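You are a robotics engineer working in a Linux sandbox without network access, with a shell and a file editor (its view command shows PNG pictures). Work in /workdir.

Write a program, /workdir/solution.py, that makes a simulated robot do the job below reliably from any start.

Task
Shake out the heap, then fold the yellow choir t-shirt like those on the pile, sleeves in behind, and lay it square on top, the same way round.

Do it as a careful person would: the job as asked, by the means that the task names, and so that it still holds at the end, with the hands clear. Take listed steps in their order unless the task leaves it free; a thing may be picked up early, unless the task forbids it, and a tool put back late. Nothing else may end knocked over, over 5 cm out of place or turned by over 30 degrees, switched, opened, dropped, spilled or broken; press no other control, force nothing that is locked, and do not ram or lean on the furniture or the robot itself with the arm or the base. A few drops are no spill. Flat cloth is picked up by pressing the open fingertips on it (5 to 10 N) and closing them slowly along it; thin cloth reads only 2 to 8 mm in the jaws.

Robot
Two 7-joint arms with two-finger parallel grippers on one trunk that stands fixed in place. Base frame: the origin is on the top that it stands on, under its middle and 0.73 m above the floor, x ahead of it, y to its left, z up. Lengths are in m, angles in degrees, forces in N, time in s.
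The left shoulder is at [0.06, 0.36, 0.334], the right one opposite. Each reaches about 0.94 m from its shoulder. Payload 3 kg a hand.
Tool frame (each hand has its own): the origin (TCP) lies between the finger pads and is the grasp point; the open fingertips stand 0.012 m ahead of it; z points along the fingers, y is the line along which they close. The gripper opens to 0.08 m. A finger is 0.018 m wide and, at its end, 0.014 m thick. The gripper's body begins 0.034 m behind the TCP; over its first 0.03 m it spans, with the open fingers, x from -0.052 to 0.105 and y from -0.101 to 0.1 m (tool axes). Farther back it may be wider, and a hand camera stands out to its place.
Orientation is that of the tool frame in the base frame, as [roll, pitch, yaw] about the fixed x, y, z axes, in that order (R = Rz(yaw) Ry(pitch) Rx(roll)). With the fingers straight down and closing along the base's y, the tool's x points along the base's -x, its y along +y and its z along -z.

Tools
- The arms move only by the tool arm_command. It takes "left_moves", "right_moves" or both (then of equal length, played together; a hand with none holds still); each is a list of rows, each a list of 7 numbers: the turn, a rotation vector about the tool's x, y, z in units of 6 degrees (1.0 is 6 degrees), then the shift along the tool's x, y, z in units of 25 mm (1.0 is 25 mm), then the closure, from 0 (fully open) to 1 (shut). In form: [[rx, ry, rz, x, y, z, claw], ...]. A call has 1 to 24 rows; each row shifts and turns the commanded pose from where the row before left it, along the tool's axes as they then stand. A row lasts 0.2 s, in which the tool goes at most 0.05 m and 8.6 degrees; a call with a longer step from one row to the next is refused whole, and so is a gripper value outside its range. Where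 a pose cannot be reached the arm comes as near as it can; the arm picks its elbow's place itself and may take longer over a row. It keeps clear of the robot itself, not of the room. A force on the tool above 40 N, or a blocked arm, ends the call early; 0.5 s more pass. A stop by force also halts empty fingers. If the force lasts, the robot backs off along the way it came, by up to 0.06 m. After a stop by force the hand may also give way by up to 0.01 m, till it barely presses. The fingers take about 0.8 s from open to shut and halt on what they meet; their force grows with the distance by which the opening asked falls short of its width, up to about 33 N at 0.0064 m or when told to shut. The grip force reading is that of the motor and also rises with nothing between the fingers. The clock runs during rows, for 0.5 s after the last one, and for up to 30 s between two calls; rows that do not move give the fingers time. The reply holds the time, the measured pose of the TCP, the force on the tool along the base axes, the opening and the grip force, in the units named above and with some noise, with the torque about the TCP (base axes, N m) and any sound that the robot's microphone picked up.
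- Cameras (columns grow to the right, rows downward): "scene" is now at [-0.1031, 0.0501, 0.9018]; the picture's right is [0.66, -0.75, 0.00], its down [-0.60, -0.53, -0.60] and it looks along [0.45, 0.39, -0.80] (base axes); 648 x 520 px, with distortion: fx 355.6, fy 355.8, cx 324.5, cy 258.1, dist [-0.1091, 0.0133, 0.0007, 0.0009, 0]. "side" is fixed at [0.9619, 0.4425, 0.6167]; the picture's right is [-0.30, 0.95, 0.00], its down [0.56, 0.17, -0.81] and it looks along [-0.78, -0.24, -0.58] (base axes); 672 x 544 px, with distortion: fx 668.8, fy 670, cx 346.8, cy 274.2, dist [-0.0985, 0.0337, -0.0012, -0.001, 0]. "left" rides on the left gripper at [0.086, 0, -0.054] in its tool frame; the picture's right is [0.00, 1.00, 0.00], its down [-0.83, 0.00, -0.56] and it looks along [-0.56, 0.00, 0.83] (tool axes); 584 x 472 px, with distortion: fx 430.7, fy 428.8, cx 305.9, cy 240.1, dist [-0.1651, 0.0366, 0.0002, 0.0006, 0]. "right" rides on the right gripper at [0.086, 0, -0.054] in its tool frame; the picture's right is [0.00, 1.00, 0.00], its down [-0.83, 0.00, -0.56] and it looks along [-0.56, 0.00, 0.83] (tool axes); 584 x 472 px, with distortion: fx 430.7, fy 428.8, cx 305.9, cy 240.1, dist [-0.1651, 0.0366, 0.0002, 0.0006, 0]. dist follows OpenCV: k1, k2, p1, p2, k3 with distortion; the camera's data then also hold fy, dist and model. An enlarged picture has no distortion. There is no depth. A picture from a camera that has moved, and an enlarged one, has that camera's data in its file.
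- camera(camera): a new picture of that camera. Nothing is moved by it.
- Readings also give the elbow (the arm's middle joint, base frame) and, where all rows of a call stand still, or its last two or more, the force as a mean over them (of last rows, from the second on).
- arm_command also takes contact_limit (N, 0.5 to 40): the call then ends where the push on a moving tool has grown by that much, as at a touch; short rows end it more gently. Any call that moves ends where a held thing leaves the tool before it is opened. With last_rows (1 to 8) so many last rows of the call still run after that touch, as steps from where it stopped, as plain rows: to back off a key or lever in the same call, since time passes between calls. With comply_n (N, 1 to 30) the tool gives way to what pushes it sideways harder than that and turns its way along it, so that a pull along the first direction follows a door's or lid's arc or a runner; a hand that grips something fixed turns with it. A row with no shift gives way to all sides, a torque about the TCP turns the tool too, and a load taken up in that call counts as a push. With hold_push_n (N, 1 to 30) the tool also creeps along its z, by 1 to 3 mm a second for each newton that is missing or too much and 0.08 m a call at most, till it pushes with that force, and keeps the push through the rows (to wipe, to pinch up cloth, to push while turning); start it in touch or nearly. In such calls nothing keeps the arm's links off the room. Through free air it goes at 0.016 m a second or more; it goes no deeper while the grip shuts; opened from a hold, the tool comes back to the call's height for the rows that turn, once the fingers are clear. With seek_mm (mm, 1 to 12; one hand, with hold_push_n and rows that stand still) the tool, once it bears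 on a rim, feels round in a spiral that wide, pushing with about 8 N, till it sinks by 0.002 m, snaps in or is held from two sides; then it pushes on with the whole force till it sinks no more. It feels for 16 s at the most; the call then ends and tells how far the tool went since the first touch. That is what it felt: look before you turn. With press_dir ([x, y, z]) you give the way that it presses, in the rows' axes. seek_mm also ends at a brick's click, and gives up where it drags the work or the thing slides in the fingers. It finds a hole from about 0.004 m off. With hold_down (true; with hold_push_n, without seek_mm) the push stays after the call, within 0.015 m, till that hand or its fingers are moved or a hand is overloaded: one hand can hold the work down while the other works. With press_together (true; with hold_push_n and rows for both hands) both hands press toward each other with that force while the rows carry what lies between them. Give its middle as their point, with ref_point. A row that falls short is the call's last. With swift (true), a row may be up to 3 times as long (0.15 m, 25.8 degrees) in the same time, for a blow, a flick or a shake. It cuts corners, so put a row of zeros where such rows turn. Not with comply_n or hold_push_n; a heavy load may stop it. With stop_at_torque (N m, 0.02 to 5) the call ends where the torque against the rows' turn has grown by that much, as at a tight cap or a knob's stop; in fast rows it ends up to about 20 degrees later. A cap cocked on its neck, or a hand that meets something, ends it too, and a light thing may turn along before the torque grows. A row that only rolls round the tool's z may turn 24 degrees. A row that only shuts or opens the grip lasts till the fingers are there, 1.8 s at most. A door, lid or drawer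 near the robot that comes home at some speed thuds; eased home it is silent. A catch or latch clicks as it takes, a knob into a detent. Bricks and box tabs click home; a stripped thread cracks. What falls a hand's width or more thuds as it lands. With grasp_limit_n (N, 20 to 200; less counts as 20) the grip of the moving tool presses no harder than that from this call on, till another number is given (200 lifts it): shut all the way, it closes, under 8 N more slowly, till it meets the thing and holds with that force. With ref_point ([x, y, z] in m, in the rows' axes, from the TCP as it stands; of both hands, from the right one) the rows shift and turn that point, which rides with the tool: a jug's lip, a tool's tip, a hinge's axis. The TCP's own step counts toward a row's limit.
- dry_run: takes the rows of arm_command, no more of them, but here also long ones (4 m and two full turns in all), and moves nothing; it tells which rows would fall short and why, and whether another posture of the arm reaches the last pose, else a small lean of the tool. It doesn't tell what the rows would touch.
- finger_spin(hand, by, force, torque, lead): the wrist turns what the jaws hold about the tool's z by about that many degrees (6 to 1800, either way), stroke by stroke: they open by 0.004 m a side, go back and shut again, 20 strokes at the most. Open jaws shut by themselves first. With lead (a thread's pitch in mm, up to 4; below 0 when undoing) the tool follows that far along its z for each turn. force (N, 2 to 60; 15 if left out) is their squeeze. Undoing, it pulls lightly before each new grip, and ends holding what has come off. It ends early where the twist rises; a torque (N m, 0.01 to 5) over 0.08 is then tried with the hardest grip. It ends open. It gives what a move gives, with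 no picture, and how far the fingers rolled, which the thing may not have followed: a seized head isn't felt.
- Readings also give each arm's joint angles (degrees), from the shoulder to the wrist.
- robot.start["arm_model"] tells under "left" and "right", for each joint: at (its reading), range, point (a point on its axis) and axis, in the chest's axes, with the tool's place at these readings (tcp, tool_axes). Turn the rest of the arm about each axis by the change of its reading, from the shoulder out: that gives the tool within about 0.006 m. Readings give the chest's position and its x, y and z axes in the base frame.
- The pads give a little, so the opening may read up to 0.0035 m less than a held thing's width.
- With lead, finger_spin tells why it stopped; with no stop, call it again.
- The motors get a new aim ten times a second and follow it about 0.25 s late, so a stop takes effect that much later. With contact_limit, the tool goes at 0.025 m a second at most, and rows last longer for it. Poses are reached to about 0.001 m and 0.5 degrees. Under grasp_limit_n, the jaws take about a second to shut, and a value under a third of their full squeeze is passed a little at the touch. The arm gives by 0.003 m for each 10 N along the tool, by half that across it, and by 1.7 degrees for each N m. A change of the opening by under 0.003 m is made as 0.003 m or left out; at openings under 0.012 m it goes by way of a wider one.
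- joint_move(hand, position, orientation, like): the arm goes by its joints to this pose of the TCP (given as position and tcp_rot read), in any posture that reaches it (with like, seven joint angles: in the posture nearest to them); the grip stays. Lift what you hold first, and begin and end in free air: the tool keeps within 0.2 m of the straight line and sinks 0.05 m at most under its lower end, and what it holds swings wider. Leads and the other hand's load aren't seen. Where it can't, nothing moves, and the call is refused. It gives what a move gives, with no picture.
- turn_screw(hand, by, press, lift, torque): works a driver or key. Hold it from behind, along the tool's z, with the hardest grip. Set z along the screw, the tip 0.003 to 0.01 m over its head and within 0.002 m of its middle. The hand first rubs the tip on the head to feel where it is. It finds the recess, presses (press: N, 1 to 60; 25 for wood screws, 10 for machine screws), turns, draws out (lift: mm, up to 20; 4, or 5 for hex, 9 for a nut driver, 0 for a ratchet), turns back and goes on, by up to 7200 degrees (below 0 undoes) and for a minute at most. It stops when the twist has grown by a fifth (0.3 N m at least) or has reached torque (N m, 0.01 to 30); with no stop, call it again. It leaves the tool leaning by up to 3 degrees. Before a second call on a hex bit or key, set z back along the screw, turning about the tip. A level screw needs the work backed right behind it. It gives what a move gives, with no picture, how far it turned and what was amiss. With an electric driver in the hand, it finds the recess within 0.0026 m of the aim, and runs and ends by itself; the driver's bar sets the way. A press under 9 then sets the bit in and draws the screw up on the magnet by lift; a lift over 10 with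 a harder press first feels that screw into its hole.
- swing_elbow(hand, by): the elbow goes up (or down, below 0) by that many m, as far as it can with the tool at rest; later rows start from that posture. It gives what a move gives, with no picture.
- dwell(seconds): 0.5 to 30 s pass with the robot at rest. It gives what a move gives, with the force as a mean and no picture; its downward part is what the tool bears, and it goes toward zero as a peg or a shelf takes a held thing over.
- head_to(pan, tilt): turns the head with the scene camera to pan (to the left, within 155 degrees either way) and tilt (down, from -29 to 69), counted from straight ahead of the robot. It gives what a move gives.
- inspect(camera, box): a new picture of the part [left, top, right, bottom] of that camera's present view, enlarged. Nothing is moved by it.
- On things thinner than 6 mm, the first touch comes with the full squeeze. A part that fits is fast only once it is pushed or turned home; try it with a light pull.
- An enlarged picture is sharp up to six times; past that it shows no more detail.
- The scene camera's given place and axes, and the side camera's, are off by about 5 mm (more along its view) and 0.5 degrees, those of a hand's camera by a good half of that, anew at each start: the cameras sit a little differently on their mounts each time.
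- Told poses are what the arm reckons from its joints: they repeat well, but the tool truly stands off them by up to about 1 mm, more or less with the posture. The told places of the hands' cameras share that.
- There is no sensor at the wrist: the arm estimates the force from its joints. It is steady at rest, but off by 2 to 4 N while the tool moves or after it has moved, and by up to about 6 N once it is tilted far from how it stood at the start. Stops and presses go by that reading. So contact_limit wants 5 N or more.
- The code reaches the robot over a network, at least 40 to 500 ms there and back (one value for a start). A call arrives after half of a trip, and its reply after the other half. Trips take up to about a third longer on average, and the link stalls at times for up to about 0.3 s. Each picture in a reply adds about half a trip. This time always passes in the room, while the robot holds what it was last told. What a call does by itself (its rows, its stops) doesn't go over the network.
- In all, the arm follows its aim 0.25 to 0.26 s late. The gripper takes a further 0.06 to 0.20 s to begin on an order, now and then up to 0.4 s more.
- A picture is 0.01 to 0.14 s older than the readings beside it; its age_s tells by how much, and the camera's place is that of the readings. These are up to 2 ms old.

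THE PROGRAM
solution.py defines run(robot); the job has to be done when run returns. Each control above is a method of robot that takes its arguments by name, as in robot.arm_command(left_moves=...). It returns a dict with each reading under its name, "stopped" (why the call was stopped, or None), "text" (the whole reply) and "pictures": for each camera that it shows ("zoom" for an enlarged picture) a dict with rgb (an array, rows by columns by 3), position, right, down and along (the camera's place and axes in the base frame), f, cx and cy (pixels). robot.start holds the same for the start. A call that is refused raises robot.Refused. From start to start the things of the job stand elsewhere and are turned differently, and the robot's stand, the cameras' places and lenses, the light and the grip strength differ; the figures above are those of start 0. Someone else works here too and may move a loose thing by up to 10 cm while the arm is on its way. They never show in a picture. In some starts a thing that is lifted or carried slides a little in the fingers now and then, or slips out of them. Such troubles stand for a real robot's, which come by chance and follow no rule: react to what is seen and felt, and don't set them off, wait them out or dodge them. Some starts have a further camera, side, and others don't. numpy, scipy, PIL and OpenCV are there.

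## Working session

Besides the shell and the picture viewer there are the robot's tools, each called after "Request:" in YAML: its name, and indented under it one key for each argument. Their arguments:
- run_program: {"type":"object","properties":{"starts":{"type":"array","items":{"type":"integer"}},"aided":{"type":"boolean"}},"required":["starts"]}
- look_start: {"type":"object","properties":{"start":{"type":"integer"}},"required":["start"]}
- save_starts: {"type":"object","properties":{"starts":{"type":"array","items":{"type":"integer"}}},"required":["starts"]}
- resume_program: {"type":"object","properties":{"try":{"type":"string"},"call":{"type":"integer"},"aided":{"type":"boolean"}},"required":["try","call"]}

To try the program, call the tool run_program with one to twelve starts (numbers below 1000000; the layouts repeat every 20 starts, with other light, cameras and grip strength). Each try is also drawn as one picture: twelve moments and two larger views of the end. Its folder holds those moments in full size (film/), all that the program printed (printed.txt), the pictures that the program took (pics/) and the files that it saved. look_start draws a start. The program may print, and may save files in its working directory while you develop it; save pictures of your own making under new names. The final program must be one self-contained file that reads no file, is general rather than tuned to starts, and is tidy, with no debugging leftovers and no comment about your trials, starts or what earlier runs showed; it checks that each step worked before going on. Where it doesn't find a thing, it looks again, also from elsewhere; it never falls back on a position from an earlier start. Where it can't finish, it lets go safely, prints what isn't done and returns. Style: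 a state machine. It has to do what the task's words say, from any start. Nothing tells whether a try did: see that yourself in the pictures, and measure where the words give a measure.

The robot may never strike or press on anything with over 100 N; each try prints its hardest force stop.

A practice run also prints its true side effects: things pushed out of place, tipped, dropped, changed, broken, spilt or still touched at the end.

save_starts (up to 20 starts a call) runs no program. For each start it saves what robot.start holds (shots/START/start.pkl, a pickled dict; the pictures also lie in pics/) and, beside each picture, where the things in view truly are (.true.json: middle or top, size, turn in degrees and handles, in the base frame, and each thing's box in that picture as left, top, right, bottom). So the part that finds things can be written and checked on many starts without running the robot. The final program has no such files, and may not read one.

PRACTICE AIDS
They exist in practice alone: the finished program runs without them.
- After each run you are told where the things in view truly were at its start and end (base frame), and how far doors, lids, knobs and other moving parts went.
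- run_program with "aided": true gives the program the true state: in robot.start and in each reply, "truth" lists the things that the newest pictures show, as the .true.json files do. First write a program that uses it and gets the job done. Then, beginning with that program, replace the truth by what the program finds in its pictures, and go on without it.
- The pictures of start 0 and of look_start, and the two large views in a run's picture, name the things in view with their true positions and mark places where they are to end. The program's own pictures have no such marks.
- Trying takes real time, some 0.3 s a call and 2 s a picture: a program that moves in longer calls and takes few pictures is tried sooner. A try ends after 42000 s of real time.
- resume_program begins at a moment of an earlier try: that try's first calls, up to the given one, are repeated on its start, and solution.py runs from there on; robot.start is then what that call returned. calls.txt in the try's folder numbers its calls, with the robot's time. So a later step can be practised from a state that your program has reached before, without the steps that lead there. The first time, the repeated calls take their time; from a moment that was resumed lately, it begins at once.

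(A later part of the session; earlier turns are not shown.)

```bash
cd /workdir; ls; ls dev; wc -l dev/*.py; cat dev/sol.py
```

```text
dev
pics
runs
shots
solution.py
start0
build.sh
cloth.py
collide.py
draw.py
e1.py
e2.py
e3.py
e4.py
e5.py
e6.py
elb.py
extra.py
free.py
heaps
jit.py
kbot.py
keval.py
kin.py
kintest.py
lg.py
lg.sh
lib0.py
lib1.py
m_scene0.png
m_scene1.png
m_side0.png
m_side1.png
matplotlib_free.py
mock.py
mock0.py
mrun.py
offs.py
rec.py
render.py
replay.py
res.py
sheet.py
snaps.py
sol.py
survey2.py
v.png
v2.png
vis.py
wrap.py
   273 dev/cloth.py
    18 dev/collide.py
    10 dev/draw.py
    27 dev/e1.py
    13 dev/e2.py
   110 dev/e3.py
   135 dev/e4.py
    24 dev/e5.py
    31 dev/e6.py
    10 dev/elb.py
     3 dev/extra.py
    58 dev/free.py
   202 dev/jit.py
    47 dev/kbot.py
    20 dev/keval.py
    34 dev/kin.py
    33 dev/kintest.py
    12 dev/lg.py
    93 dev/lib0.py
    49 dev/lib1.py
     4 dev/matplotlib_free.py
   175 dev/mock.py
    35 dev/mock0.py
    29 dev/mrun.py
    16 dev/offs.py
    15 dev/rec.py
    84 dev/render.py
    18 dev/replay.py
     7 dev/res.py
    25 dev/sheet.py
     6 dev/snaps.py
  1034 dev/sol.py
     9 dev/survey2.py
    41 dev/vis.py
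    81 dev/wrap.py
  2781 total
"""Shake out a heaped t-shirt, fold it like those on the pile and lay it square on top.

The lowest point of a hanging shirt is one of its corners. The hands pass the shirt from corner to
corner and shake it until they hold a shoulder and a hem corner, and lay it out flat, print up. They
fold the lower half under the upper one, take it up along one side fold, so that this side hangs
behind, and lay it on the pile in an S, which puts the other side behind too.

Places on a shirt are (u, v): u across from its middle line, v along it from the top of the collar.
"""

from contextlib import suppress
from typing import NamedTuple

import cv2
import numpy as np
from scipy.ndimage import binary_fill_holes
from scipy.spatial.transform import Rotation

LEFT, RIGHT = HANDS = ("left", "right")
SHOULDER_OF = {LEFT: np.array([0.06, 0.36]), RIGHT: np.array([0.06, -0.36])}
YAW_MIDDLE = {LEFT: -90.0, RIGHT: 90.0}
REST_TWIST = {LEFT: -15.0, RIGHT: -25.0}  # an upper arm twists the other way as it swings inward
UPPER_ARM, FOREARM = 0.3266, 0.3928
FINGERS_DOWN = Rotation.from_euler("y", 180, degrees=True)
FULL_GAP = 0.08
LAYER = 0.0019  # gap of the jaws for each pinched layer
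TOUCH_Z = 0.017  # the open fingertips are about to touch flat cloth
HOVER_Z = 0.11
TIME_LIMIT = 900.0

CELL = 0.002
WORK_HEAD = (0, 56)
WORK_BOX = [225, 195, 540, 447]
WORK_AREA = ((0.06, -0.58), (0.62, 0.20))
WHOLE_TABLE = ((0.0, -0.60), (0.64, 0.88))

PILE_TOP = 0.048
PILE_HALF = np.array([0.0945, 0.1145])
HEM_V = 0.443
FOLD_V = 0.232
SIDE_U = 0.157
FOLD_U = 0.075
SHOULDER_HOLD = np.array([0.128, 0.053])
HEM_HOLD = np.array([0.147, 0.431])


class Trouble(Exception):
    """A step did not work out."""


class Overload(Trouble):
    """A move was stopped."""


# ---------------------------------------------------------------- geometry


def norm(vector):
    return np.linalg.norm(vector, axis=-1)


def unit(vector):
    return np.asarray(vector, float) / max(norm(vector), 1e-9)


def heading(vector):
    return float(np.degrees(np.arctan2(vector[1], vector[0])))


def wrapped(angle, middle=0.0, period=360.0):
    return (angle - middle + period / 2) % period - period / 2 + middle


class Frame:
    """A place and direction on the table; `along` runs from a shirt's collar to its hem."""

    def __init__(self, origin, angle):
        self.origin = np.array(origin[:2], float)
        self.angle = wrapped(float(angle))
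        self.along = np.array([np.cos(np.radians(angle)), np.sin(np.radians(angle))])
        self.across = np.array([-self.along[1], self.along[0]])
        self.axes = np.array([self.across, self.along])

    def at(self, places):
        return self.origin + np.asarray(places) @ self.axes

    def local(self, points):
        return (np.asarray(points)[..., :2] - self.origin) @ self.axes.T


class Outline:
    """A symmetric shape, given by its half: points on its rim with their normals, and within it."""

    def __init__(self, half, firm_width=1.0):
        half = np.array(half)
        self.ring = np.vstack([half, half[-2::-1] * [-1, 1]])
        rim, normals = [], []
        for start, end in zip(self.ring, self.ring[1:]):
            count = max(1, round(norm(end - start) / 0.01))
            rim += [start + (end - start) * (k + 0.5) / count for k in range(count)]
            normals += [unit(end - start)[::-1] * [1, -1]] * count
        firm = np.abs(np.array(rim)[:, 0]) < firm_width
        self.rim, self.normals = np.array(rim)[firm], np.array(normals)[firm]
        self.middle = (self.ring.min(0) + self.ring.max(0)) / 2
        grid = self.middle + np.mgrid[-12:13, -12:13].reshape(2, -1).T * 0.025
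        self.inside = grid[self.depth(grid) > 0]

    def depth(self, places):
        """How far the places lie within the shape."""
        ring = self.ring.astype(np.float32)
        return np.array([cv2.pointPolygonTest(ring, tuple(map(float, p)), True) for p in places])


COLLAR = [(0, 0.016), (0.03, 0.011), (0.051, 0)]
SLEEVE = [(0.247, 0.11), (0.203, 0.194), (0.160, 0.178)]
SHIRT = Outline([*COLLAR, (0.135, 0.045), *SLEEVE, (SIDE_U, HEM_V), (0, HEM_V)])
HALVED = Outline([*COLLAR, (0.092, 0.022), (0.155, 0.045), (0.155, FOLD_V), (0, FOLD_V)], 0.11)
FOLDED = Outline([(0, -0.103), (0.03, -0.105), (0.05, -0.112), (0.065, -0.095), (0.089, -0.084),
                  (0.089, 0.1), (0.08, 0.109), (0, 0.109)])


# ---------------------------------------------------------------- seeing


def project(picture, points):
    """Columns and rows at which a picture shows the points; -1 where it cannot."""
    offset = np.float32(points - np.asarray(picture["position"]))
    x, y, depth = (offset @ np.float32(picture[axis]) for axis in ("right", "down", "along"))
    x, y = x / np.maximum(depth, 0.01), y / np.maximum(depth, 0.01)
    r2 = x * x + y * y
    if picture.get("dist") is not None:
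        k1, k2, p1, p2, k3 = picture["dist"]
        radial = 1 + r2 * (k1 + r2 * (k2 + r2 * k3))
        x, y = (x * radial + 2 * p1 * x * y + p2 * (r2 + 2 * x * x),
                y * radial + 2 * p2 * x * y + p1 * (r2 + 2 * y * y))
    columns = picture["f"] * x + picture["cx"]
    rows = picture.get("fy", picture["f"]) * y + picture["cy"]
    return [np.float32(np.where((depth > 0.01) & (r2 < 2.2), v, -1)) for v in (columns, rows)]


def classify(picture, points):
    """Which of the points look like yellow cloth and green table, and how red they are."""
    image = cv2.GaussianBlur(picture["rgb"].astype(np.float32), (0, 0), 0.8)
    r, g, b = cv2.split(cv2.remap(image, *project(picture, points), cv2.INTER_LINEAR))
    warm = (g - b) / (r + g + b + 2)
    yellow = (warm > 0.18) & (r > 0.95 * g) & (g > 0.66 * r) & (r > 20)
    green = (g > 1.08 * r + 1) & (g > 1.08 * b) & (g > 12)
    return yellow, green, (r + 12) / (g + 12) * (r > 60)


def morph(mask, operation, size):
    kernel = cv2.getStructuringElement(cv2.MORPH_ELLIPSE, (size, size))
    return cv2.morphologyEx(mask.astype(np.uint8), operation, kernel) > 0


def pieces(mask, least):
    """The connected parts of a mask with at least that area, largest first."""
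    _, labels, stats, _ = cv2.connectedComponentsWithStats(mask.astype(np.uint8))
    areas = stats[1:, cv2.CC_STAT_AREA] * CELL ** 2
    return [labels == k + 1 for k in np.argsort(-areas) if areas[k] >= least]


class View:
    """A picture laid onto a level plane: where it shows cloth, bare table and red print."""

    def __init__(self, picture, area, height=0.003, shift=(0.0, 0.0)):
        self.corner, self.height, self.shift = np.array(area[0]), height, shift
        size = np.round((area[1] - self.corner) / CELL).astype(int) + 1
        self.points = self.corner + CELL * np.moveaxis(np.indices(size), 0, -1)
        cloth, self.bare, redness = classify(
            picture, np.dstack([self.points - shift, np.full(size, height)]))
        cloth = morph(cloth, cv2.MORPH_OPEN, 3)
        self.cloth = binary_fill_holes(morph(cloth, cv2.MORPH_CLOSE, 7)) & ~self.bare
        usual = np.percentile(redness[cloth], 70) if cloth.any() else np.inf
        self.red = (redness > 1.13 * usual) & morph(self.cloth, cv2.MORPH_ERODE, 7)

    def forget(self, part):
        self.cloth, self.bare, self.red = (m & ~part for m in (self.cloth, self.bare, self.red))

    def leave_out(self, pile, margin):
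        self.forget((np.abs(pile.local(self.points)) < PILE_HALF + margin).all(-1))

    def keep_largest(self):
        """Keeps the largest piece of cloth alone and tells whether there is one."""
        found = pieces(self.cloth, 0.002)
        self.cloth = found[0] if found else np.zeros_like(self.cloth)
        self.red &= self.cloth
        return bool(found)

    @property
    def area(self):
        return self.cloth.sum() * CELL ** 2

    @property
    def sign(self):
        return np.float32(self.cloth) - np.float32(self.bare)

    def read(self, layer, points):
        index = np.round((np.asarray(points) - self.corner) / CELL).astype(int)
        return layer[tuple(np.moveaxis(index.clip(0, np.array(layer.shape) - 1), -1, 0))]

    def edge(self, point, outward, span=0.03):
        """Where the cloth ends on the line through a point; the point itself if it does not."""
        line = point + np.outer(np.arange(-span, span, CELL / 2), outward)
        on = np.flatnonzero(self.read(self.cloth, line))
        return line[on[-1]] if len(on) and on[-1] < len(line) - 1 else point

    def tip(self, outward, near=None, radius=0.05):
        """The cloth's outermost point in a direction, and the way from there into the cloth."""
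        cloth = self.points[self.cloth]
        among = cloth if near is None else cloth[norm(cloth - near) < radius]
        if len(among) < 20:
            raise Trouble("there is no corner to take")
        reach = among @ outward
        tip = among[reach > reach.max() - 0.003].mean(0)
        tip = among[np.argmin(norm(among - tip))]
        return tip, unit(cloth[norm(cloth - tip) < 0.05].mean(0) - tip)

    def match(self, outline, frame, band=0.009):
        """For each point of the rim: 1 where the cloth ends there, about 0 where it does not."""
        inner, outer = (self.read(self.sign, frame.at(outline.rim + side * band * outline.normals))
                        for side in (-1, 1))
        return (inner - outer) / 2

    def fit(self, outline, middle, angle, turn, slide):
        """The frame in which an outline best covers the cloth and follows its edges."""
        pad = int((slide + 0.42) / CELL)
        sign = np.pad(self.sign, pad)
        cover = np.pad(np.float32(self.cloth), pad).ravel()
        strides = np.array([sign.shape[1], 1])

        def index(offsets):
            return np.round(offsets / CELL).astype(np.int32) @ strides

        def search(field, band, middle, angles, shifts, thin):
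            rim, normals = outline.rim[::thin] - outline.middle, outline.normals[::thin]
            starts = index(middle + shifts - self.corner + pad * CELL)[:, None]
            best = []
            for angle in angles:
                axes = Frame((0, 0), angle).axes
                inner, outer = (field.take(starts + index((rim + side * band * normals) @ axes),
                                           mode="clip").sum(1) for side in (-1, 1))
                covered = cover.take(starts + index((outline.inside - outline.middle) @ axes),
                                     mode="clip").sum(1)
                score = (inner - outer) * 0.005 * thin + covered * 0.005
                best.append((score.max(), angle, middle + shifts[score.argmax()]))
            return best

        def grid(step, count):
            return np.mgrid[-count:count + 1, -count:count + 1].reshape(2, -1).T * step

        coarse, medium, fine = (cv2.GaussianBlur(sign, (0, 0), s).ravel() for s in (3, 2, 1.2))
        rough = search(coarse, 0.014, np.asarray(middle), angle + np.arange(-turn, turn + 1, 5),
                       grid(0.012, round(slide / 0.012)), 2)
        polished = []
        for _, angle, middle in sorted(rough, key=lambda entry: -entry[0])[:8]:
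            for field, band, turns, step in ((medium, 0.008, 1.5, 0.004), (fine, 0.005, 0.5, 0.002)):
                score, angle, middle = max(
                    search(field, band, middle, angle + turns * np.arange(-2, 3), grid(step, 2), 1),
                    key=lambda entry: entry[0])
            polished.append((score, angle, middle))
        _, angle, middle = max(polished, key=lambda entry: entry[0])
        return Frame(Frame(middle, angle).at(-outline.middle), angle)

    def offset_to(self, close_up, span):
        """The shift that lays this view onto a close-up, and the share in which they then agree."""
        steps = round(span / CELL)
        size = np.array(close_up.cloth.shape) + 2 * steps
        around = close_up.corner + CELL * (np.moveaxis(np.indices(size), 0, -1) - steps)
        wide, near = self.read(self.sign, around), close_up.sign
        agree = cv2.matchTemplate(wide, near, cv2.TM_CCORR)
        known = cv2.matchTemplate(np.abs(wide), np.abs(near), cv2.TM_CCORR)
        if known[steps, steps] < 0.2 * near.size:
            return np.zeros(2), 1.0
        share = 0.5 + 0.5 * agree / np.maximum(known, 1)
        shifts = CELL * (steps - np.moveaxis(np.indices(share.shape), 0, -1))
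        best = np.unravel_index(np.argmax(share - 0.8 * norm(shifts)), share.shape)
        return shifts[best], float(share[best])


def find_pile(view, middle, angle, turn, slide):
    """The pile's frame, from its middle, and the share of its rim that is seen there."""
    view.bare = ~view.cloth
    pile = view.fit(FOLDED, middle, angle, turn, slide)
    return pile, float(view.match(FOLDED, pile).mean())


def print_place(view, frame, half):
    """Where the red print lies within a box about the frame's origin, or None."""
    red = frame.local(view.points[view.red])
    red = red[(np.abs(red) < half).all(1)]
    return red.mean(0) if len(red) >= 15 else None


# ---------------------------------------------------------------- moving


class Pace(NamedTuple):
    step: float
    turn: float


SLOW, STEADY, BRISK, SWIFT = Pace(0.026, 6), Pace(0.046, 8), Pace(0.075, 14), Pace(0.11, 22)


class Spot(NamedTuple):
    """A hand's pose: `lean` is the way and angle by which its wrist leans from upright."""
    point: np.ndarray
    yaw: float
    lean: np.ndarray
    gap: float


def to(place=None, z=None, **changes):
    """The changes that make a hand's next Spot."""
    if place is not None:
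        changes["point"] = np.array([place[0], place[1], z], float)
    if "lean" in changes:
        changes["lean"] = np.array(changes["lean"], float)
    return changes


def bow(hand, point):
    """The lean that keeps the wrist clear of its own shoulder, and adds reach far from it."""
    out = point[:2] - SHOULDER_OF[hand]
    stretch = np.hypot(norm(out), 1.1 * max(point[2] - 0.1, 0))
< truncated lines 414-811 >
... arms.holding.add(LEFT)
        return LEFT in arms.holding

    def hang(self):
        """Shakes the shirt from one hand and draws it onto the table, its lowest corner trailing."""
        arms = self.arms
        hand, = arms.holding
        self.sleeves_behind = False
        self.turn_head(*WORK_HEAD)
        top = np.array([0.41, -0.05, 0.60])
        arms.move(BRISK, **{hand: [to(top, top[2], yaw=YAW_MIDDLE[hand], lean=(0, 0))]})
        arms.shake(2)
        length = self.hanging_length(top)
        if hand == RIGHT and length > 0.38:
            arms.move(right=[to(top, length + 0.02), to((top[0], -0.09 - length), 0.12)])
            return self.take_second_corner
        run = min(0.27, length - 0.04)
        end = top[:2] - (0, run + 0.02)
        arms.move(**{hand: [to(top, length + 0.02), to(end, length - run), to(end, 0.07)]})
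        arms.let_go([hand])
        arms.park([hand])
        if not self.look():
            return self.search
        self.pinch(right=corner_pinch(RIGHT, *self.view.tip(np.array([0, 1.0]))))
        return self.hang

    def hanging_length(self, top):
        drops, sides = np.meshgrid(np.arange(0, 0.54, CELL), np.arange(-0.16, 0.12, CELL),
                                   indexing="ij")
        cloth, _, _ = classify(self.picture("scene"), top + np.dstack([0 * drops, sides, -drops]))
        found = pieces(morph(cloth, cv2.MORPH_CLOSE, 9), 0.003)
        return float(np.clip(drops[found[0]].max(), 0.2, 0.5)) if found else 0.35

    def take_second_corner(self):
        if not self.look():
            raise Trouble("the trailing shirt is not to be seen")
        self.pinch(left=corner_pinch(LEFT, *self.view.tip(np.array([0, 1.0]))))
        return self.spread

    def spread(self):
        """Shakes the shirt between two opposite corners and draws it in over the table's edge."""
        arms = self.arms
        half = min(norm(arms.point(LEFT) - arms.point(RIGHT)) + 0.015, 0.47) / 2
        edge, middle = self.table_edge, -0.18

        def both(*way):
            return {hand: [to((x, middle + side * width), z, yaw=YAW_MIDDLE[hand], lean=(0, 0))
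                           for x, z, width in way] for hand, side in zip(HANDS, (1, -1))}

        arms.move(BRISK, **both((0.5, 0.42, half - 0.02), (edge + 0.055, 0.42, half)))
        arms.shake(1)
        way = both((edge + 0.075, 0.13, half), (edge - 0.095, 0.09, half))
        arms.move(left=way[LEFT] + [to((0.22, middle + half - 0.07), 0.06)],
                  right=way[RIGHT] + [to((0.36, middle - half - 0.04), 0.07)])
        arms.let_go([LEFT])
        arms.park([LEFT])
        return self.take_shoulder

    def take_shoulder(self):
        """If the right hand holds a hem corner, the left one takes the shoulder of the same side."""
        arms = self.arms
        if not self.look():
            raise Trouble("the spread shirt is not to be seen")
        self.fit_shirt()
        held = self.shirt.local(arms.point(RIGHT))
        if norm(held - HEM_HOLD) > 0.11 or self.seen(0.04, 0.18, -0.01, 0.08, band=0.014) < 0.35:
            arms.let_go([RIGHT])
            return self.take_hem
        pinch = self.shoulder_pinch()
        span = norm(np.r_[pinch.place, TOUCH_Z] - arms.point(RIGHT))
        self.holds = {LEFT: SHOULDER_HOLD,
                      RIGHT: np.array([HEM_HOLD[0], SHOULDER_HOLD[1] + min(span, 0.38)])}
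        self.pinch(left=pinch)
        self.relays = 0
        return self.lay

    def fit_shirt(self):
        view = self.view
        self.shirt = view.fit(SHIRT, view.points[view.cloth].mean(0), 0, 180, 0.12)
        chest = Frame(self.shirt.at((0, 0.14)), self.shirt.angle)
        self.print_up = print_place(view, chest, (0.08, 0.06)) is not None

    def seen(self, u0, u1, v0, v1, outline=SHIRT, band=0.009):
        """How well the cloth's edge follows a stretch of the outline."""
        u, v = outline.rim.T
        stretch = (u >= u0) & (u <= u1) & (v >= v0) & (v <= v1)
        return float(self.view.match(outline, self.shirt, band)[stretch].mean())

    def shoulder_pinch(self):
        shirt = self.shirt
        outward = unit(np.array([0.47, -0.88]) @ shirt.axes)
        place = self.view.edge(shirt.at(SHOULDER_HOLD), outward) - 0.01 * outward
        return Pinch(self.on_table(place, -shirt.across), closing_along(shirt.across, -90), -outward)

    def take_hem(self):
        """The right hand takes what is most like a hem corner."""
        view, shirt = self.view, self.shirt
        cloth = view.points[view.cloth]
        options = []
        for side in (-1, 1):
            corner = shirt.at((side * SIDE_U, HEM_V))
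            outward = unit(np.array([side, 1]) @ shirt.axes)
            nearest = cloth[np.argmin(norm(cloth - corner))]
            tip, inward = view.tip(outward, nearest)
            if norm(tip - SHOULDER_OF[RIGHT]) > 0.25 and norm(tip - self.arms.point(RIGHT)[:2]) > 0.1:
                options.append((norm(tip - corner), tip, inward))
        miss, tip, inward = min(options, key=lambda option: option[0], default=(1, None, None))
        if miss > 0.08:
            tip, inward = view.tip(unit(cloth.mean(0) - self.arms.point(RIGHT)[:2]))
        self.arms.move(right=[to(self.arms.point(RIGHT), max(self.arms.point(RIGHT)[2], 0.15))])
        self.pinch(right=corner_pinch(RIGHT, self.on_table(tip, inward), inward))
        return self.hang

    def lay(self):
        """Shakes the shirt by one side and lays it print up: outward, or inward, which turns it."""
        arms, flat = self.arms, self.flat_frame()

        def both(*way):
            return {hand: [to(flat.at((u + (u_hold - SHOULDER_HOLD[0]) * sign, v_hold)),
                              z + (u_hold - SHOULDER_HOLD[0]) * (z > 0.1),
                              yaw=flat.angle + 90 + YAW_MIDDLE[hand], lean=(0, 0)) for u, z in way]
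                    for hand, (u_hold, v_hold) in self.holds.items()}

        sign = 1 if self.print_up else -1
        arms.move(BRISK, **both((0.06, 0.44)))
        arms.shake(1)
        if self.print_up:
            arms.move(**both((-0.205, 0.40), (-0.19, 0.30), (-0.02, 0.17), (0.128, 0.028)))
        else:
            arms.move(**both((0.25, 0.42), (0.27, 0.14), (0.14, 0.08), (-0.1, 0.04)))
        arms.let_go(HANDS)
        self.sleeves_behind = self.print_up
        return self.assess

    def assess(self):
        """Looks at the shirt on the table and chooses how to go on."""
        self.arms.park()
        if not self.look():
            return self.search
        if self.view.area < 0.055:
            return self.take_heap
        self.fit_shirt()
        shirt, flat = self.shirt, self.flat_frame()
        placed = (abs(wrapped(shirt.angle - flat.angle)) < 25
                  and norm(shirt.at((0, 0.22)) - flat.at((0, 0.22))) < 0.08)
        if placed and self.print_up and self.sleeves_behind and self.lies_flat():
            return self.halve
        takeable = self.seen(0.04, 0.135, -0.01, 0.06) > 0.5 and self.seen(0.0, 0.2, 0.3, 0.5, band=0.035) > 0.5
        if placed and takeable and self.relays < 3:
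            return self.take_side
        return self.take_hem

    def lies_flat(self):
        view, shirt = self.view, self.shirt
        body = SHIRT.inside[np.abs(SHIRT.inside[:, 0] + 0.012) < 0.12]
        body = body[SHIRT.depth(body) > 0.012]
        return (view.read(view.bare, shirt.at(body)).sum() <= 2
                and self.seen(-0.1, 0.1, -0.01, 0.06) > 0.6
                and self.seen(-0.1, 0.1, 0.4, 0.5, band=0.02) > 0.6)

    def take_side(self):
        """Takes the flat shirt again by its far shoulder and hem corner."""
        shirt = self.shirt
        self.relays += 1
        outward = unit(shirt.across + shirt.along)
        tip, _ = self.view.tip(outward, shirt.at(HEM_HOLD), 0.08)
        hem = Pinch(self.on_table(tip - 0.014 * outward, -shirt.across),
                    closing_along(shirt.across, 90), -outward)
        shoulder = self.shoulder_pinch()
        self.holds = {LEFT: shirt.local(shoulder.place), RIGHT: shirt.local(hem.place)}
        self.arms.transfer(RIGHT, to(hem.place, HOVER_Z, yaw=hem.yaw))
        self.pinch(left=shoulder, right=hem)
        return self.lay

    def halve(self):
        """Lifts the shirt by the middle of its sides and lays it down with its lower half behind."""
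        arms, view, shirt = self.arms, self.view, self.shirt
        hem = np.mean([shirt.local(view.edge(shirt.at((u, HEM_V)), shirt.along))[1]
                       for u in (-0.1, -0.05, 0.0)])
        fold = (hem + 0.022) / 2
        pinches = {}
        for hand, side, yaw, slant in ((LEFT, 1, -180, 18), (RIGHT, -1, 0, 5)):
            outward = side * shirt.across
            place = view.edge(shirt.at((side * SIDE_U, fold)), outward) - 0.011 * outward
            pinches[hand] = Pinch(self.on_table(place, -outward), closing_along(shirt.along, yaw),
                                  -outward, lean=slant * shirt.across)
        self.pinch(**pinches)
        start = {hand: arms.point(hand)[:2] for hand in HANDS}
        half, middle = norm(start[LEFT] - start[RIGHT]) / 2, (start[LEFT] + start[RIGHT]) / 2
        end = np.array([self.table_edge - 0.05, min(-0.095, self.flat_frame().origin[1] - 0.135)])

        def both(*way):
            return {hand: [to(Frame(centre, angle).at((side * half, 0)), z, yaw=angle - side * 90,
                              lean=pinches[hand].lean * angle / shirt.angle)
                           for centre, angle, z in way] for hand, side in zip(HANDS, (1, -1))}

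        back = end - (0.22, 0)
        turn = [(middle + (back - middle) * k ** 2, shirt.angle * (1 - k), 0.25)
                for k in np.linspace(0, 1, 5)]
        arms.move(**both(*turn, (end - (0.21, 0), 0, 0.215), (end - (0.12, 0), 0, 0.15),
                         (end, 0, 0.028)))
        arms.let_go(HANDS)
        self.shirt = Frame(end - (fold, 0), 0)
        return self.take_fold

    def take_fold(self):
        """Measures the pile, and pinches all layers at both ends of the side fold."""
        arms = self.arms
        arms.park()
        pile, seen = find_pile(self.look_at_pile(PILE_TOP - 0.008), self.pile.origin,
                               self.pile.angle, 45, 0.12)
        if seen < 0.6:
            return self.survey
        self.pile = pile
        if not self.look(0.007):
            return self.search
        fold = self.fit_halved()
        view, shirt = self.view, self.shirt
        hem = shirt.local(view.edge(shirt.at((-0.1, 0.025)), -shirt.along))[1]
        if self.seen(-0.08, 0.08, -0.01, 0.03, HALVED) < 0.4 or abs(fold - FOLD_V) > 0.022:
            return self.take_heap
        self.holds = {LEFT: np.array([-FOLD_U, fold - 0.013]),
                      RIGHT: np.array([-FOLD_U, np.clip(hem + 0.02, 0.036, 0.06)])}
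        self.pinch(left=Pinch(shirt.at(self.holds[LEFT]), shirt.angle - 180, np.zeros(2), 0.046, 3,
                              24 * shirt.along),
                   right=Pinch(shirt.at(self.holds[RIGHT]), shirt.angle + 180, shirt.along, 0.046, 4))
        self.holds = {hand: hold - (0, fold / 2) for hand, hold in self.holds.items()}
        return self.stack

    def fit_halved(self):
        """Finds the halved shirt by its collar, print and fold; tells how long it is."""
        view = self.view
        shirt = view.fit(HALVED, self.shirt.at(HALVED.middle), 0, 20, 0.11)
        notes = print_place(view, Frame(shirt.at((0, 0.15)), shirt.angle), (0.08, 0.06))
        if notes is None:
            raise Trouble("the print does not show")
        middle = notes[0] / 2
        collar, fold = (np.mean([shirt.local(view.edge(shirt.at((middle + u, v)), way * shirt.along))[1]
                                 for u in (-0.048, 0.048)]) for v, way in ((0, -1), (FOLD_V, 1)))
        self.shirt = Frame(shirt.at((middle, collar)), shirt.angle)
        return fold - collar

    def stack(self):
        """Lays the hanging shirt on the pile in an S, which folds both its sides behind."""
        arms = self.arms

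        def both(*way):
            ways = {LEFT: [], RIGHT: []}
            for u, z, slant in way:
                pile = self.pile
                leans = {LEFT: 20 * pile.along, RIGHT: -slant * pile.across}
                for hand, side in zip(HANDS, (-1, 1)):
                    place, yaw = pile.at((u, self.holds[hand][1])), pile.angle + side * 180
                    ways[hand].append(to(place, PILE_TOP + z, yaw=yaw, lean=leans[hand]))
            return ways

        arms.move(**{hand: [to(arms.point(hand), 0.40)] for hand in HANDS})
        arms.move(**both((-0.1, 0.36, 30)))
        arms.move(SLOW, **both((-0.09, 0.33, 30), (0.065, 0.165, 40), (0.015, 0.082, 35),
                               (-0.06, 0.025, 30)))
        arms.let_go(HANDS)
        arms.move(**both((-0.085, 0.1, 30)))
        return self.check

    def check(self):
        """Sees whether the shirt lies square on the pile, print up; else takes it off again."""
        self.arms.park()
        view = self.look_at_pile(PILE_TOP + 0.005)
        view.keep_largest()
        over = np.abs(self.pile.local(view.points[view.cloth])) - PILE_HALF
        out = (over.max(1) > 0.018).sum() * CELL ** 2
        notes = print_place(view, self.pile, PILE_HALF)
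        if out < 0.0001 and notes is not None and norm(notes - (0, 0.042)) < 0.025:
            self.arms.park([LEFT])
            self.done = True
            print("Done: the shirt lies folded on the pile.")
            return None
        self.arms.move(BRISK, left=[to(self.pile.origin + (0.03, -0.02), 0.14, yaw=-90, lean=(0, 0))])
        if not self.grab(self.arms.point(LEFT)[:2], PILE_TOP):
            raise Trouble("the badly laid shirt was missed")
        self.arms.move(BRISK, left=[to((0.41, 0.12), 0.4)])
        return self.hang

    def recover(self):
        """Goes on with the one hand that still carries the shirt, or puts it down and looks anew."""
        arms = self.arms
        if self.pile is None:
            return self.survey
        high = [hand for hand in HANDS if hand in arms.holding and arms.point(hand)[2] > 0.1]
        free = [hand for hand in HANDS if hand not in high[-1:]]
        arms.let_go(free)
        if not high:
            return self.assess
        arms.park(free)
        return self.hang

    def give_up(self):
        print("Not done: the shirt does not lie folded on the pile.")
        try:
            self.arms.let_go([hand for hand in HANDS if hand not in sorted(self.arms.holding)[:1]])
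            for hand in list(self.arms.holding):
                self.arms.park([other for other in HANDS if other != hand])
                self.arms.move(**{hand: [to((0.38, -0.15), 0.5, lean=(0, 0)), to((0.38, -0.15), 0.08)]})
                self.arms.let_go([hand])
            self.arms.park()
        except (Trouble, self.robot.Refused) as trouble:
            print(f"The hands could not be cleared: {trouble}")


def run(robot):
    Job(robot).run()
```

```bash
cd /workdir; sed -n 295,560p dev/sol.py
```

```text
# ---------------------------------------------------------------- moving


class Pace(NamedTuple):
    step: float
    turn: float


SLOW, STEADY, BRISK, SWIFT = Pace(0.026, 6), Pace(0.046, 8), Pace(0.075, 14), Pace(0.11, 22)


class Spot(NamedTuple):
    """A hand's pose: `lean` is the way and angle by which its wrist leans from upright."""
    point: np.ndarray
    yaw: float
    lean: np.ndarray
    gap: float


def to(place=None, z=None, **changes):
    """The changes that make a hand's next Spot."""
    if place is not None:
        changes["point"] = np.array([place[0], place[1], z], float)
    if "lean" in changes:
        changes["lean"] = np.array(changes["lean"], float)
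    return changes


def bow(hand, point):
    """The lean that keeps the wrist clear of its own shoulder, and adds reach far from it."""
    out = point[:2] - SHOULDER_OF[hand]
    stretch = np.hypot(norm(out), 1.1 * max(point[2] - 0.1, 0))
    near = np.interp(norm(out), [0.12, 0.19, 0.31], [45, 30, 0])
    return unit(out) * (near - np.interp(stretch, [0.76, 0.95], [0, 40]))


def levelled(hand, place, yaw, lean=(0.0, 0.0)):
    """The lean with which both fingertips meet the table together."""
    closing = Frame((0, 0), yaw).across
    return lean - closing * ((lean + bow(hand, np.r_[place, 0])) @ closing)


def rotations(hand, spots):
    leans = np.array([s.lean + bow(hand, s.point) for s in spots])
    tilts = Rotation.from_rotvec(np.radians(leans) @ [[0, 1, 0], [-1, 0, 0]])
    return tilts * Rotation.from_euler("z", [[s.yaw] for s in spots], degrees=True) * FINGERS_DOWN


def posture(hand, spot, twist):
    """Joint angles that about reach a spot, with the elbow over the arm."""
    out = spot.point[:2] - SHOULDER_OF[hand]
    lean = np.radians((spot.lean + bow(hand, spot.point)) @ unit(out))
    wrist = (norm(out) + 0.21 * np.sin(lean) - 0.088 * np.cos(lean),
             spot.point[2] + 0.21 * np.cos(lean) + 0.088 * np.sin(lean) - 0.334)
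    span = min(norm(wrist), 0.71)
    at_shoulder, at_wrist = (np.degrees(np.arccos((span ** 2 + a ** 2 - b ** 2) / (2 * a * span)))
                             for a, b in ((UPPER_ARM, FOREARM), (FOREARM, UPPER_ARM)))
    shoulder, elbow = 75.4 - heading(wrist) - at_shoulder, 26.8 + at_shoulder + at_wrist
    side = 1 if hand == RIGHT else -1
    return [side * heading(out) - twist, shoulder, twist, elbow, 0.0,
            180 - shoulder - elbow - np.degrees(lean), side * (heading(out) - spot.yaw)]


def rows_through(hand, spots):
    """The rows of arm_command that lead from the first spot through the others."""
    turned = rotations(hand, spots)
    back = turned[:-1].inv()
    shifts = back.apply(np.diff([s.point for s in spots], axis=0))
    claws = np.clip([1 - s.gap / FULL_GAP for s in spots[1:]], 0, 1)
    return np.c_[np.degrees((back * turned[1:]).as_rotvec()) / 6, shifts / 0.025, claws]


def between(start, goal, count):
    return [Spot(*(a + (b - a) * k / count for a, b in zip(start, goal))) for k in range(count + 1)]


class Arms:
    """Both arms, moved through Spots; raises Trouble where they stop, fall short or lose cloth."""

    def __init__(self, robot):
        self.robot = robot
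        self.reading = robot.start
        self.spot = {hand: self.measured(hand, self.gap(hand)) for hand in HANDS}
        self.holding = {hand for hand in HANDS if 0.4 * LAYER < self.gap(hand) < 0.015}
        for hand in self.holding:
            self.spot[hand] = self.spot[hand]._replace(gap=0.0)

    def gap(self, hand):
        return self.reading[f"{hand}_finger_gap"]

    def point(self, hand):
        return self.spot[hand].point

    def measured(self, hand, gap):
        point = np.array(self.reading[f"{hand}_position"], float)
        turned = Rotation.from_euler("xyz", self.reading[f"{hand}_tcp_rot"], degrees=True)
        up = turned.apply([0, 0, -1])
        lean = unit(up[:2]) * np.degrees(np.arccos(np.clip(up[2], -1, 1)))
        upright = Rotation.from_rotvec(np.radians([lean[1], -lean[0], 0])) * turned
        yaw = wrapped(heading(upright.apply([-1, 0, 0])), YAW_MIDDLE[hand])
        return Spot(point, yaw, lean - bow(hand, point), gap)

    def play(self, paths, **options):
        """Plays one row for each spot of the paths, which are equally long."""
        for first in range(0, len(next(iter(paths.values()))), 24):
            part = {hand: path[first:first + 24] for hand, path in paths.items()}
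            moves = {f"{hand}_moves": rows_through(hand, [self.spot[hand], *path]).tolist()
                     for hand, path in part.items()}
            self.reading = self.robot.arm_command(**moves, **options)
            stopped = self.reading["stopped"]
            for hand, path in part.items():
                self.spot[hand] = self.measured(hand, path[-1].gap)
            lost = {hand for hand in self.holding if self.gap(hand) < 0.4 * LAYER}
            self.holding -= lost
            if lost:
                raise Trouble("the shirt slipped out of the fingers")
            if stopped and "contact_limit" not in options:
                raise Overload(stopped)
            if not stopped and any(norm(self.point(hand) - path[-1].point) > 0.02
                                   for hand, path in part.items()):
                raise Trouble("an arm fell short")

    def move(self, pace=STEADY, left=(), right=(), **options):
        """Leads the hands through their waypoints, which they reach in step."""
        ways = {hand: list(way) for hand, way in zip(HANDS, (left, right)) if way}
        paths = {hand: [self.spot[hand]] for hand in ways}
        for k in range(max(map(len, ways.values()))):
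            goals = {hand: paths[hand][-1]._replace(**(way[k] if k < len(way) else {}))
                     for hand, way in ways.items()}
            count = 1
            while True:
                legs = {hand: between(paths[hand][-1], goals[hand], count) for hand in ways}
                rows = np.vstack([rows_through(hand, leg) for hand, leg in legs.items()])
                excess = max(norm(rows[:, :3]).max() * 6 / pace.turn,
                             norm(rows[:, 3:6]).max() * 0.025 / pace.step)
                if excess <= 1:
                    break
                count = max(count + 1, int(count * excess))
            for hand, leg in legs.items():
                paths[hand] += leg[1:]
        if pace.step > STEADY.step:
            options["swift"] = True
        self.play({hand: path[1:] for hand, path in paths.items()}, **options)

    def jiggle(self, gaps, **options):
        """Sets each hand's gaps row by row; a slight rocking keeps the rows at their pace."""
        paths = {}
        for hand, steps in gaps.items():
            spot = self.spot[hand]
            rock = np.r_[Frame((0, 0), spot.yaw).along, 0] * 0.0012
            paths[hand] = [spot._replace(point=spot.point + rock * ((k + 1) % 2), gap=gap)
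                           for k, gap in enumerate(steps)]
        self.play(paths, **options)

    def shake(self, times):
        dips = [0.09, 0.09, 0, 0] * times
        self.play({hand: [self.spot[hand]._replace(point=self.point(hand) - [0, 0, dip])
                          for dip in dips] for hand in self.holding}, swift=True)

    def let_go(self, hands, gap=0.035):
        self.holding -= set(hands)
        self.jiggle({hand: [max(gap, self.spot[hand].gap)] * 2 for hand in hands})

    def transfer(self, hand, changes, twist=0.0):
        """Takes an empty hand somewhere by its joints, which keeps its elbow off the furniture."""
        goal = self.spot[hand]._replace(**changes)
        try:
            self.reading = self.robot.joint_move(
                hand=hand, position=goal.point.tolist(), like=posture(hand, goal, twist),
                orientation=rotations(hand, [goal])[0].as_euler("xyz", degrees=True).tolist())
            self.spot[hand] = self.measured(hand, goal.gap)
        except self.robot.Refused:
            pass
        if norm(self.point(hand) - goal.point) > 0.01:
            self.move(**{hand: [changes]})

    def untwist(self, hand, twist):
        if abs(self.reading[f"{hand}_joint angles"][2] - twist) > 22:
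            self.transfer(hand, {}, twist)

    def park(self, hands=HANDS):
        """Takes empty hands up and out of the way."""
        rest = {LEFT: to((0.44, 0.27), 0.28, yaw=-90, lean=(0, 0)),
                RIGHT: to((0.42, -0.55), 0.25, yaw=90, lean=(0, 0))}
        hands = [hand for hand in hands if norm(self.point(hand) - rest[hand]["point"]) > 0.02]
        low = {hand: [to(self.point(hand), 0.17, lean=(0, 0))] for hand in hands
               if self.point(hand)[2] < 0.145}
        if low:
            self.move(BRISK, **low)
        for hand in hands:
            self.transfer(hand, rest[hand], REST_TWIST[hand])


# ---------------------------------------------------------------- the job


class Pinch(NamedTuple):
    """Where and how to pinch; `inward` is the way to move on after a miss."""
    place: np.ndarray
    yaw: float
    inward: np.ndarray
    gap: float = 0.034
    layers: int = 1
    lean: tuple = (0.0, 0.0)
    twist: float = 0.0
    corner: bool = False


def closing_along(direction, near):
    return wrapped(heading(direction) - 90, near, 180)


def corner_pinch(hand, tip, inward):
    """Near the shoulder the wrist has to lean outward, so the fingers close across that way."""
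    out = tip - SHOULDER_OF[hand]
    twist = min(0.55 * heading(out), 28) if hand == RIGHT else 0.0
    if norm(out) < 0.29:
        return Pinch(tip + 0.013 * inward, heading(out), inward, twist=twist, corner=True)
    return Pinch(tip + 0.009 * inward, closing_along(inward, 0.75 * YAW_MIDDLE[hand]), inward,
                 twist=twist, corner=True)


class Job:
    """The state machine: each state is a method that returns the next one, or None at the end."""

    def __init__(self, robot):
        self.robot = robot
        self.arms = Arms(robot)
        self.head = None
        self.errors = []  # of the scene camera on the table, as the hands' cameras saw them
        self.shift = np.zeros(2)
        self.view = None
        self.pile = None
        self.table_edge = None
        self.shirt = None
        self.holds = {}  # (u, v) of each hand's hold
        self.print_up = False
        self.sleeves_behind = False  # no sleeve can have come to lie on the print
        self.relays = 0
        self.done = False

    def run(self):
        state, deadline = self.survey, self.arms.reading["time_s"] + TIME_LIMIT
        troubles = 0
        while state and self.arms.reading["time_s"] < deadline and troubles < 25:
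            try:
                state = self.step(state)
            except (Trouble, self.robot.Refused) as trouble:
                print(f"{state.__name__}: {trouble}")
                state, troubles = self.recover, troubles + 1
        if not self.done:
            self.give_up()

    def step(self, state):
        return state()

    # ---- looking

    def picture(self, camera):
        return self.robot.camera(camera=camera)["pictures"][camera]

    def turn_head(self, pan, tilt):
        if self.head != (pan, tilt):
            self.robot.head_to(pan=pan, tilt=tilt)
            self.head = (pan, tilt)
```

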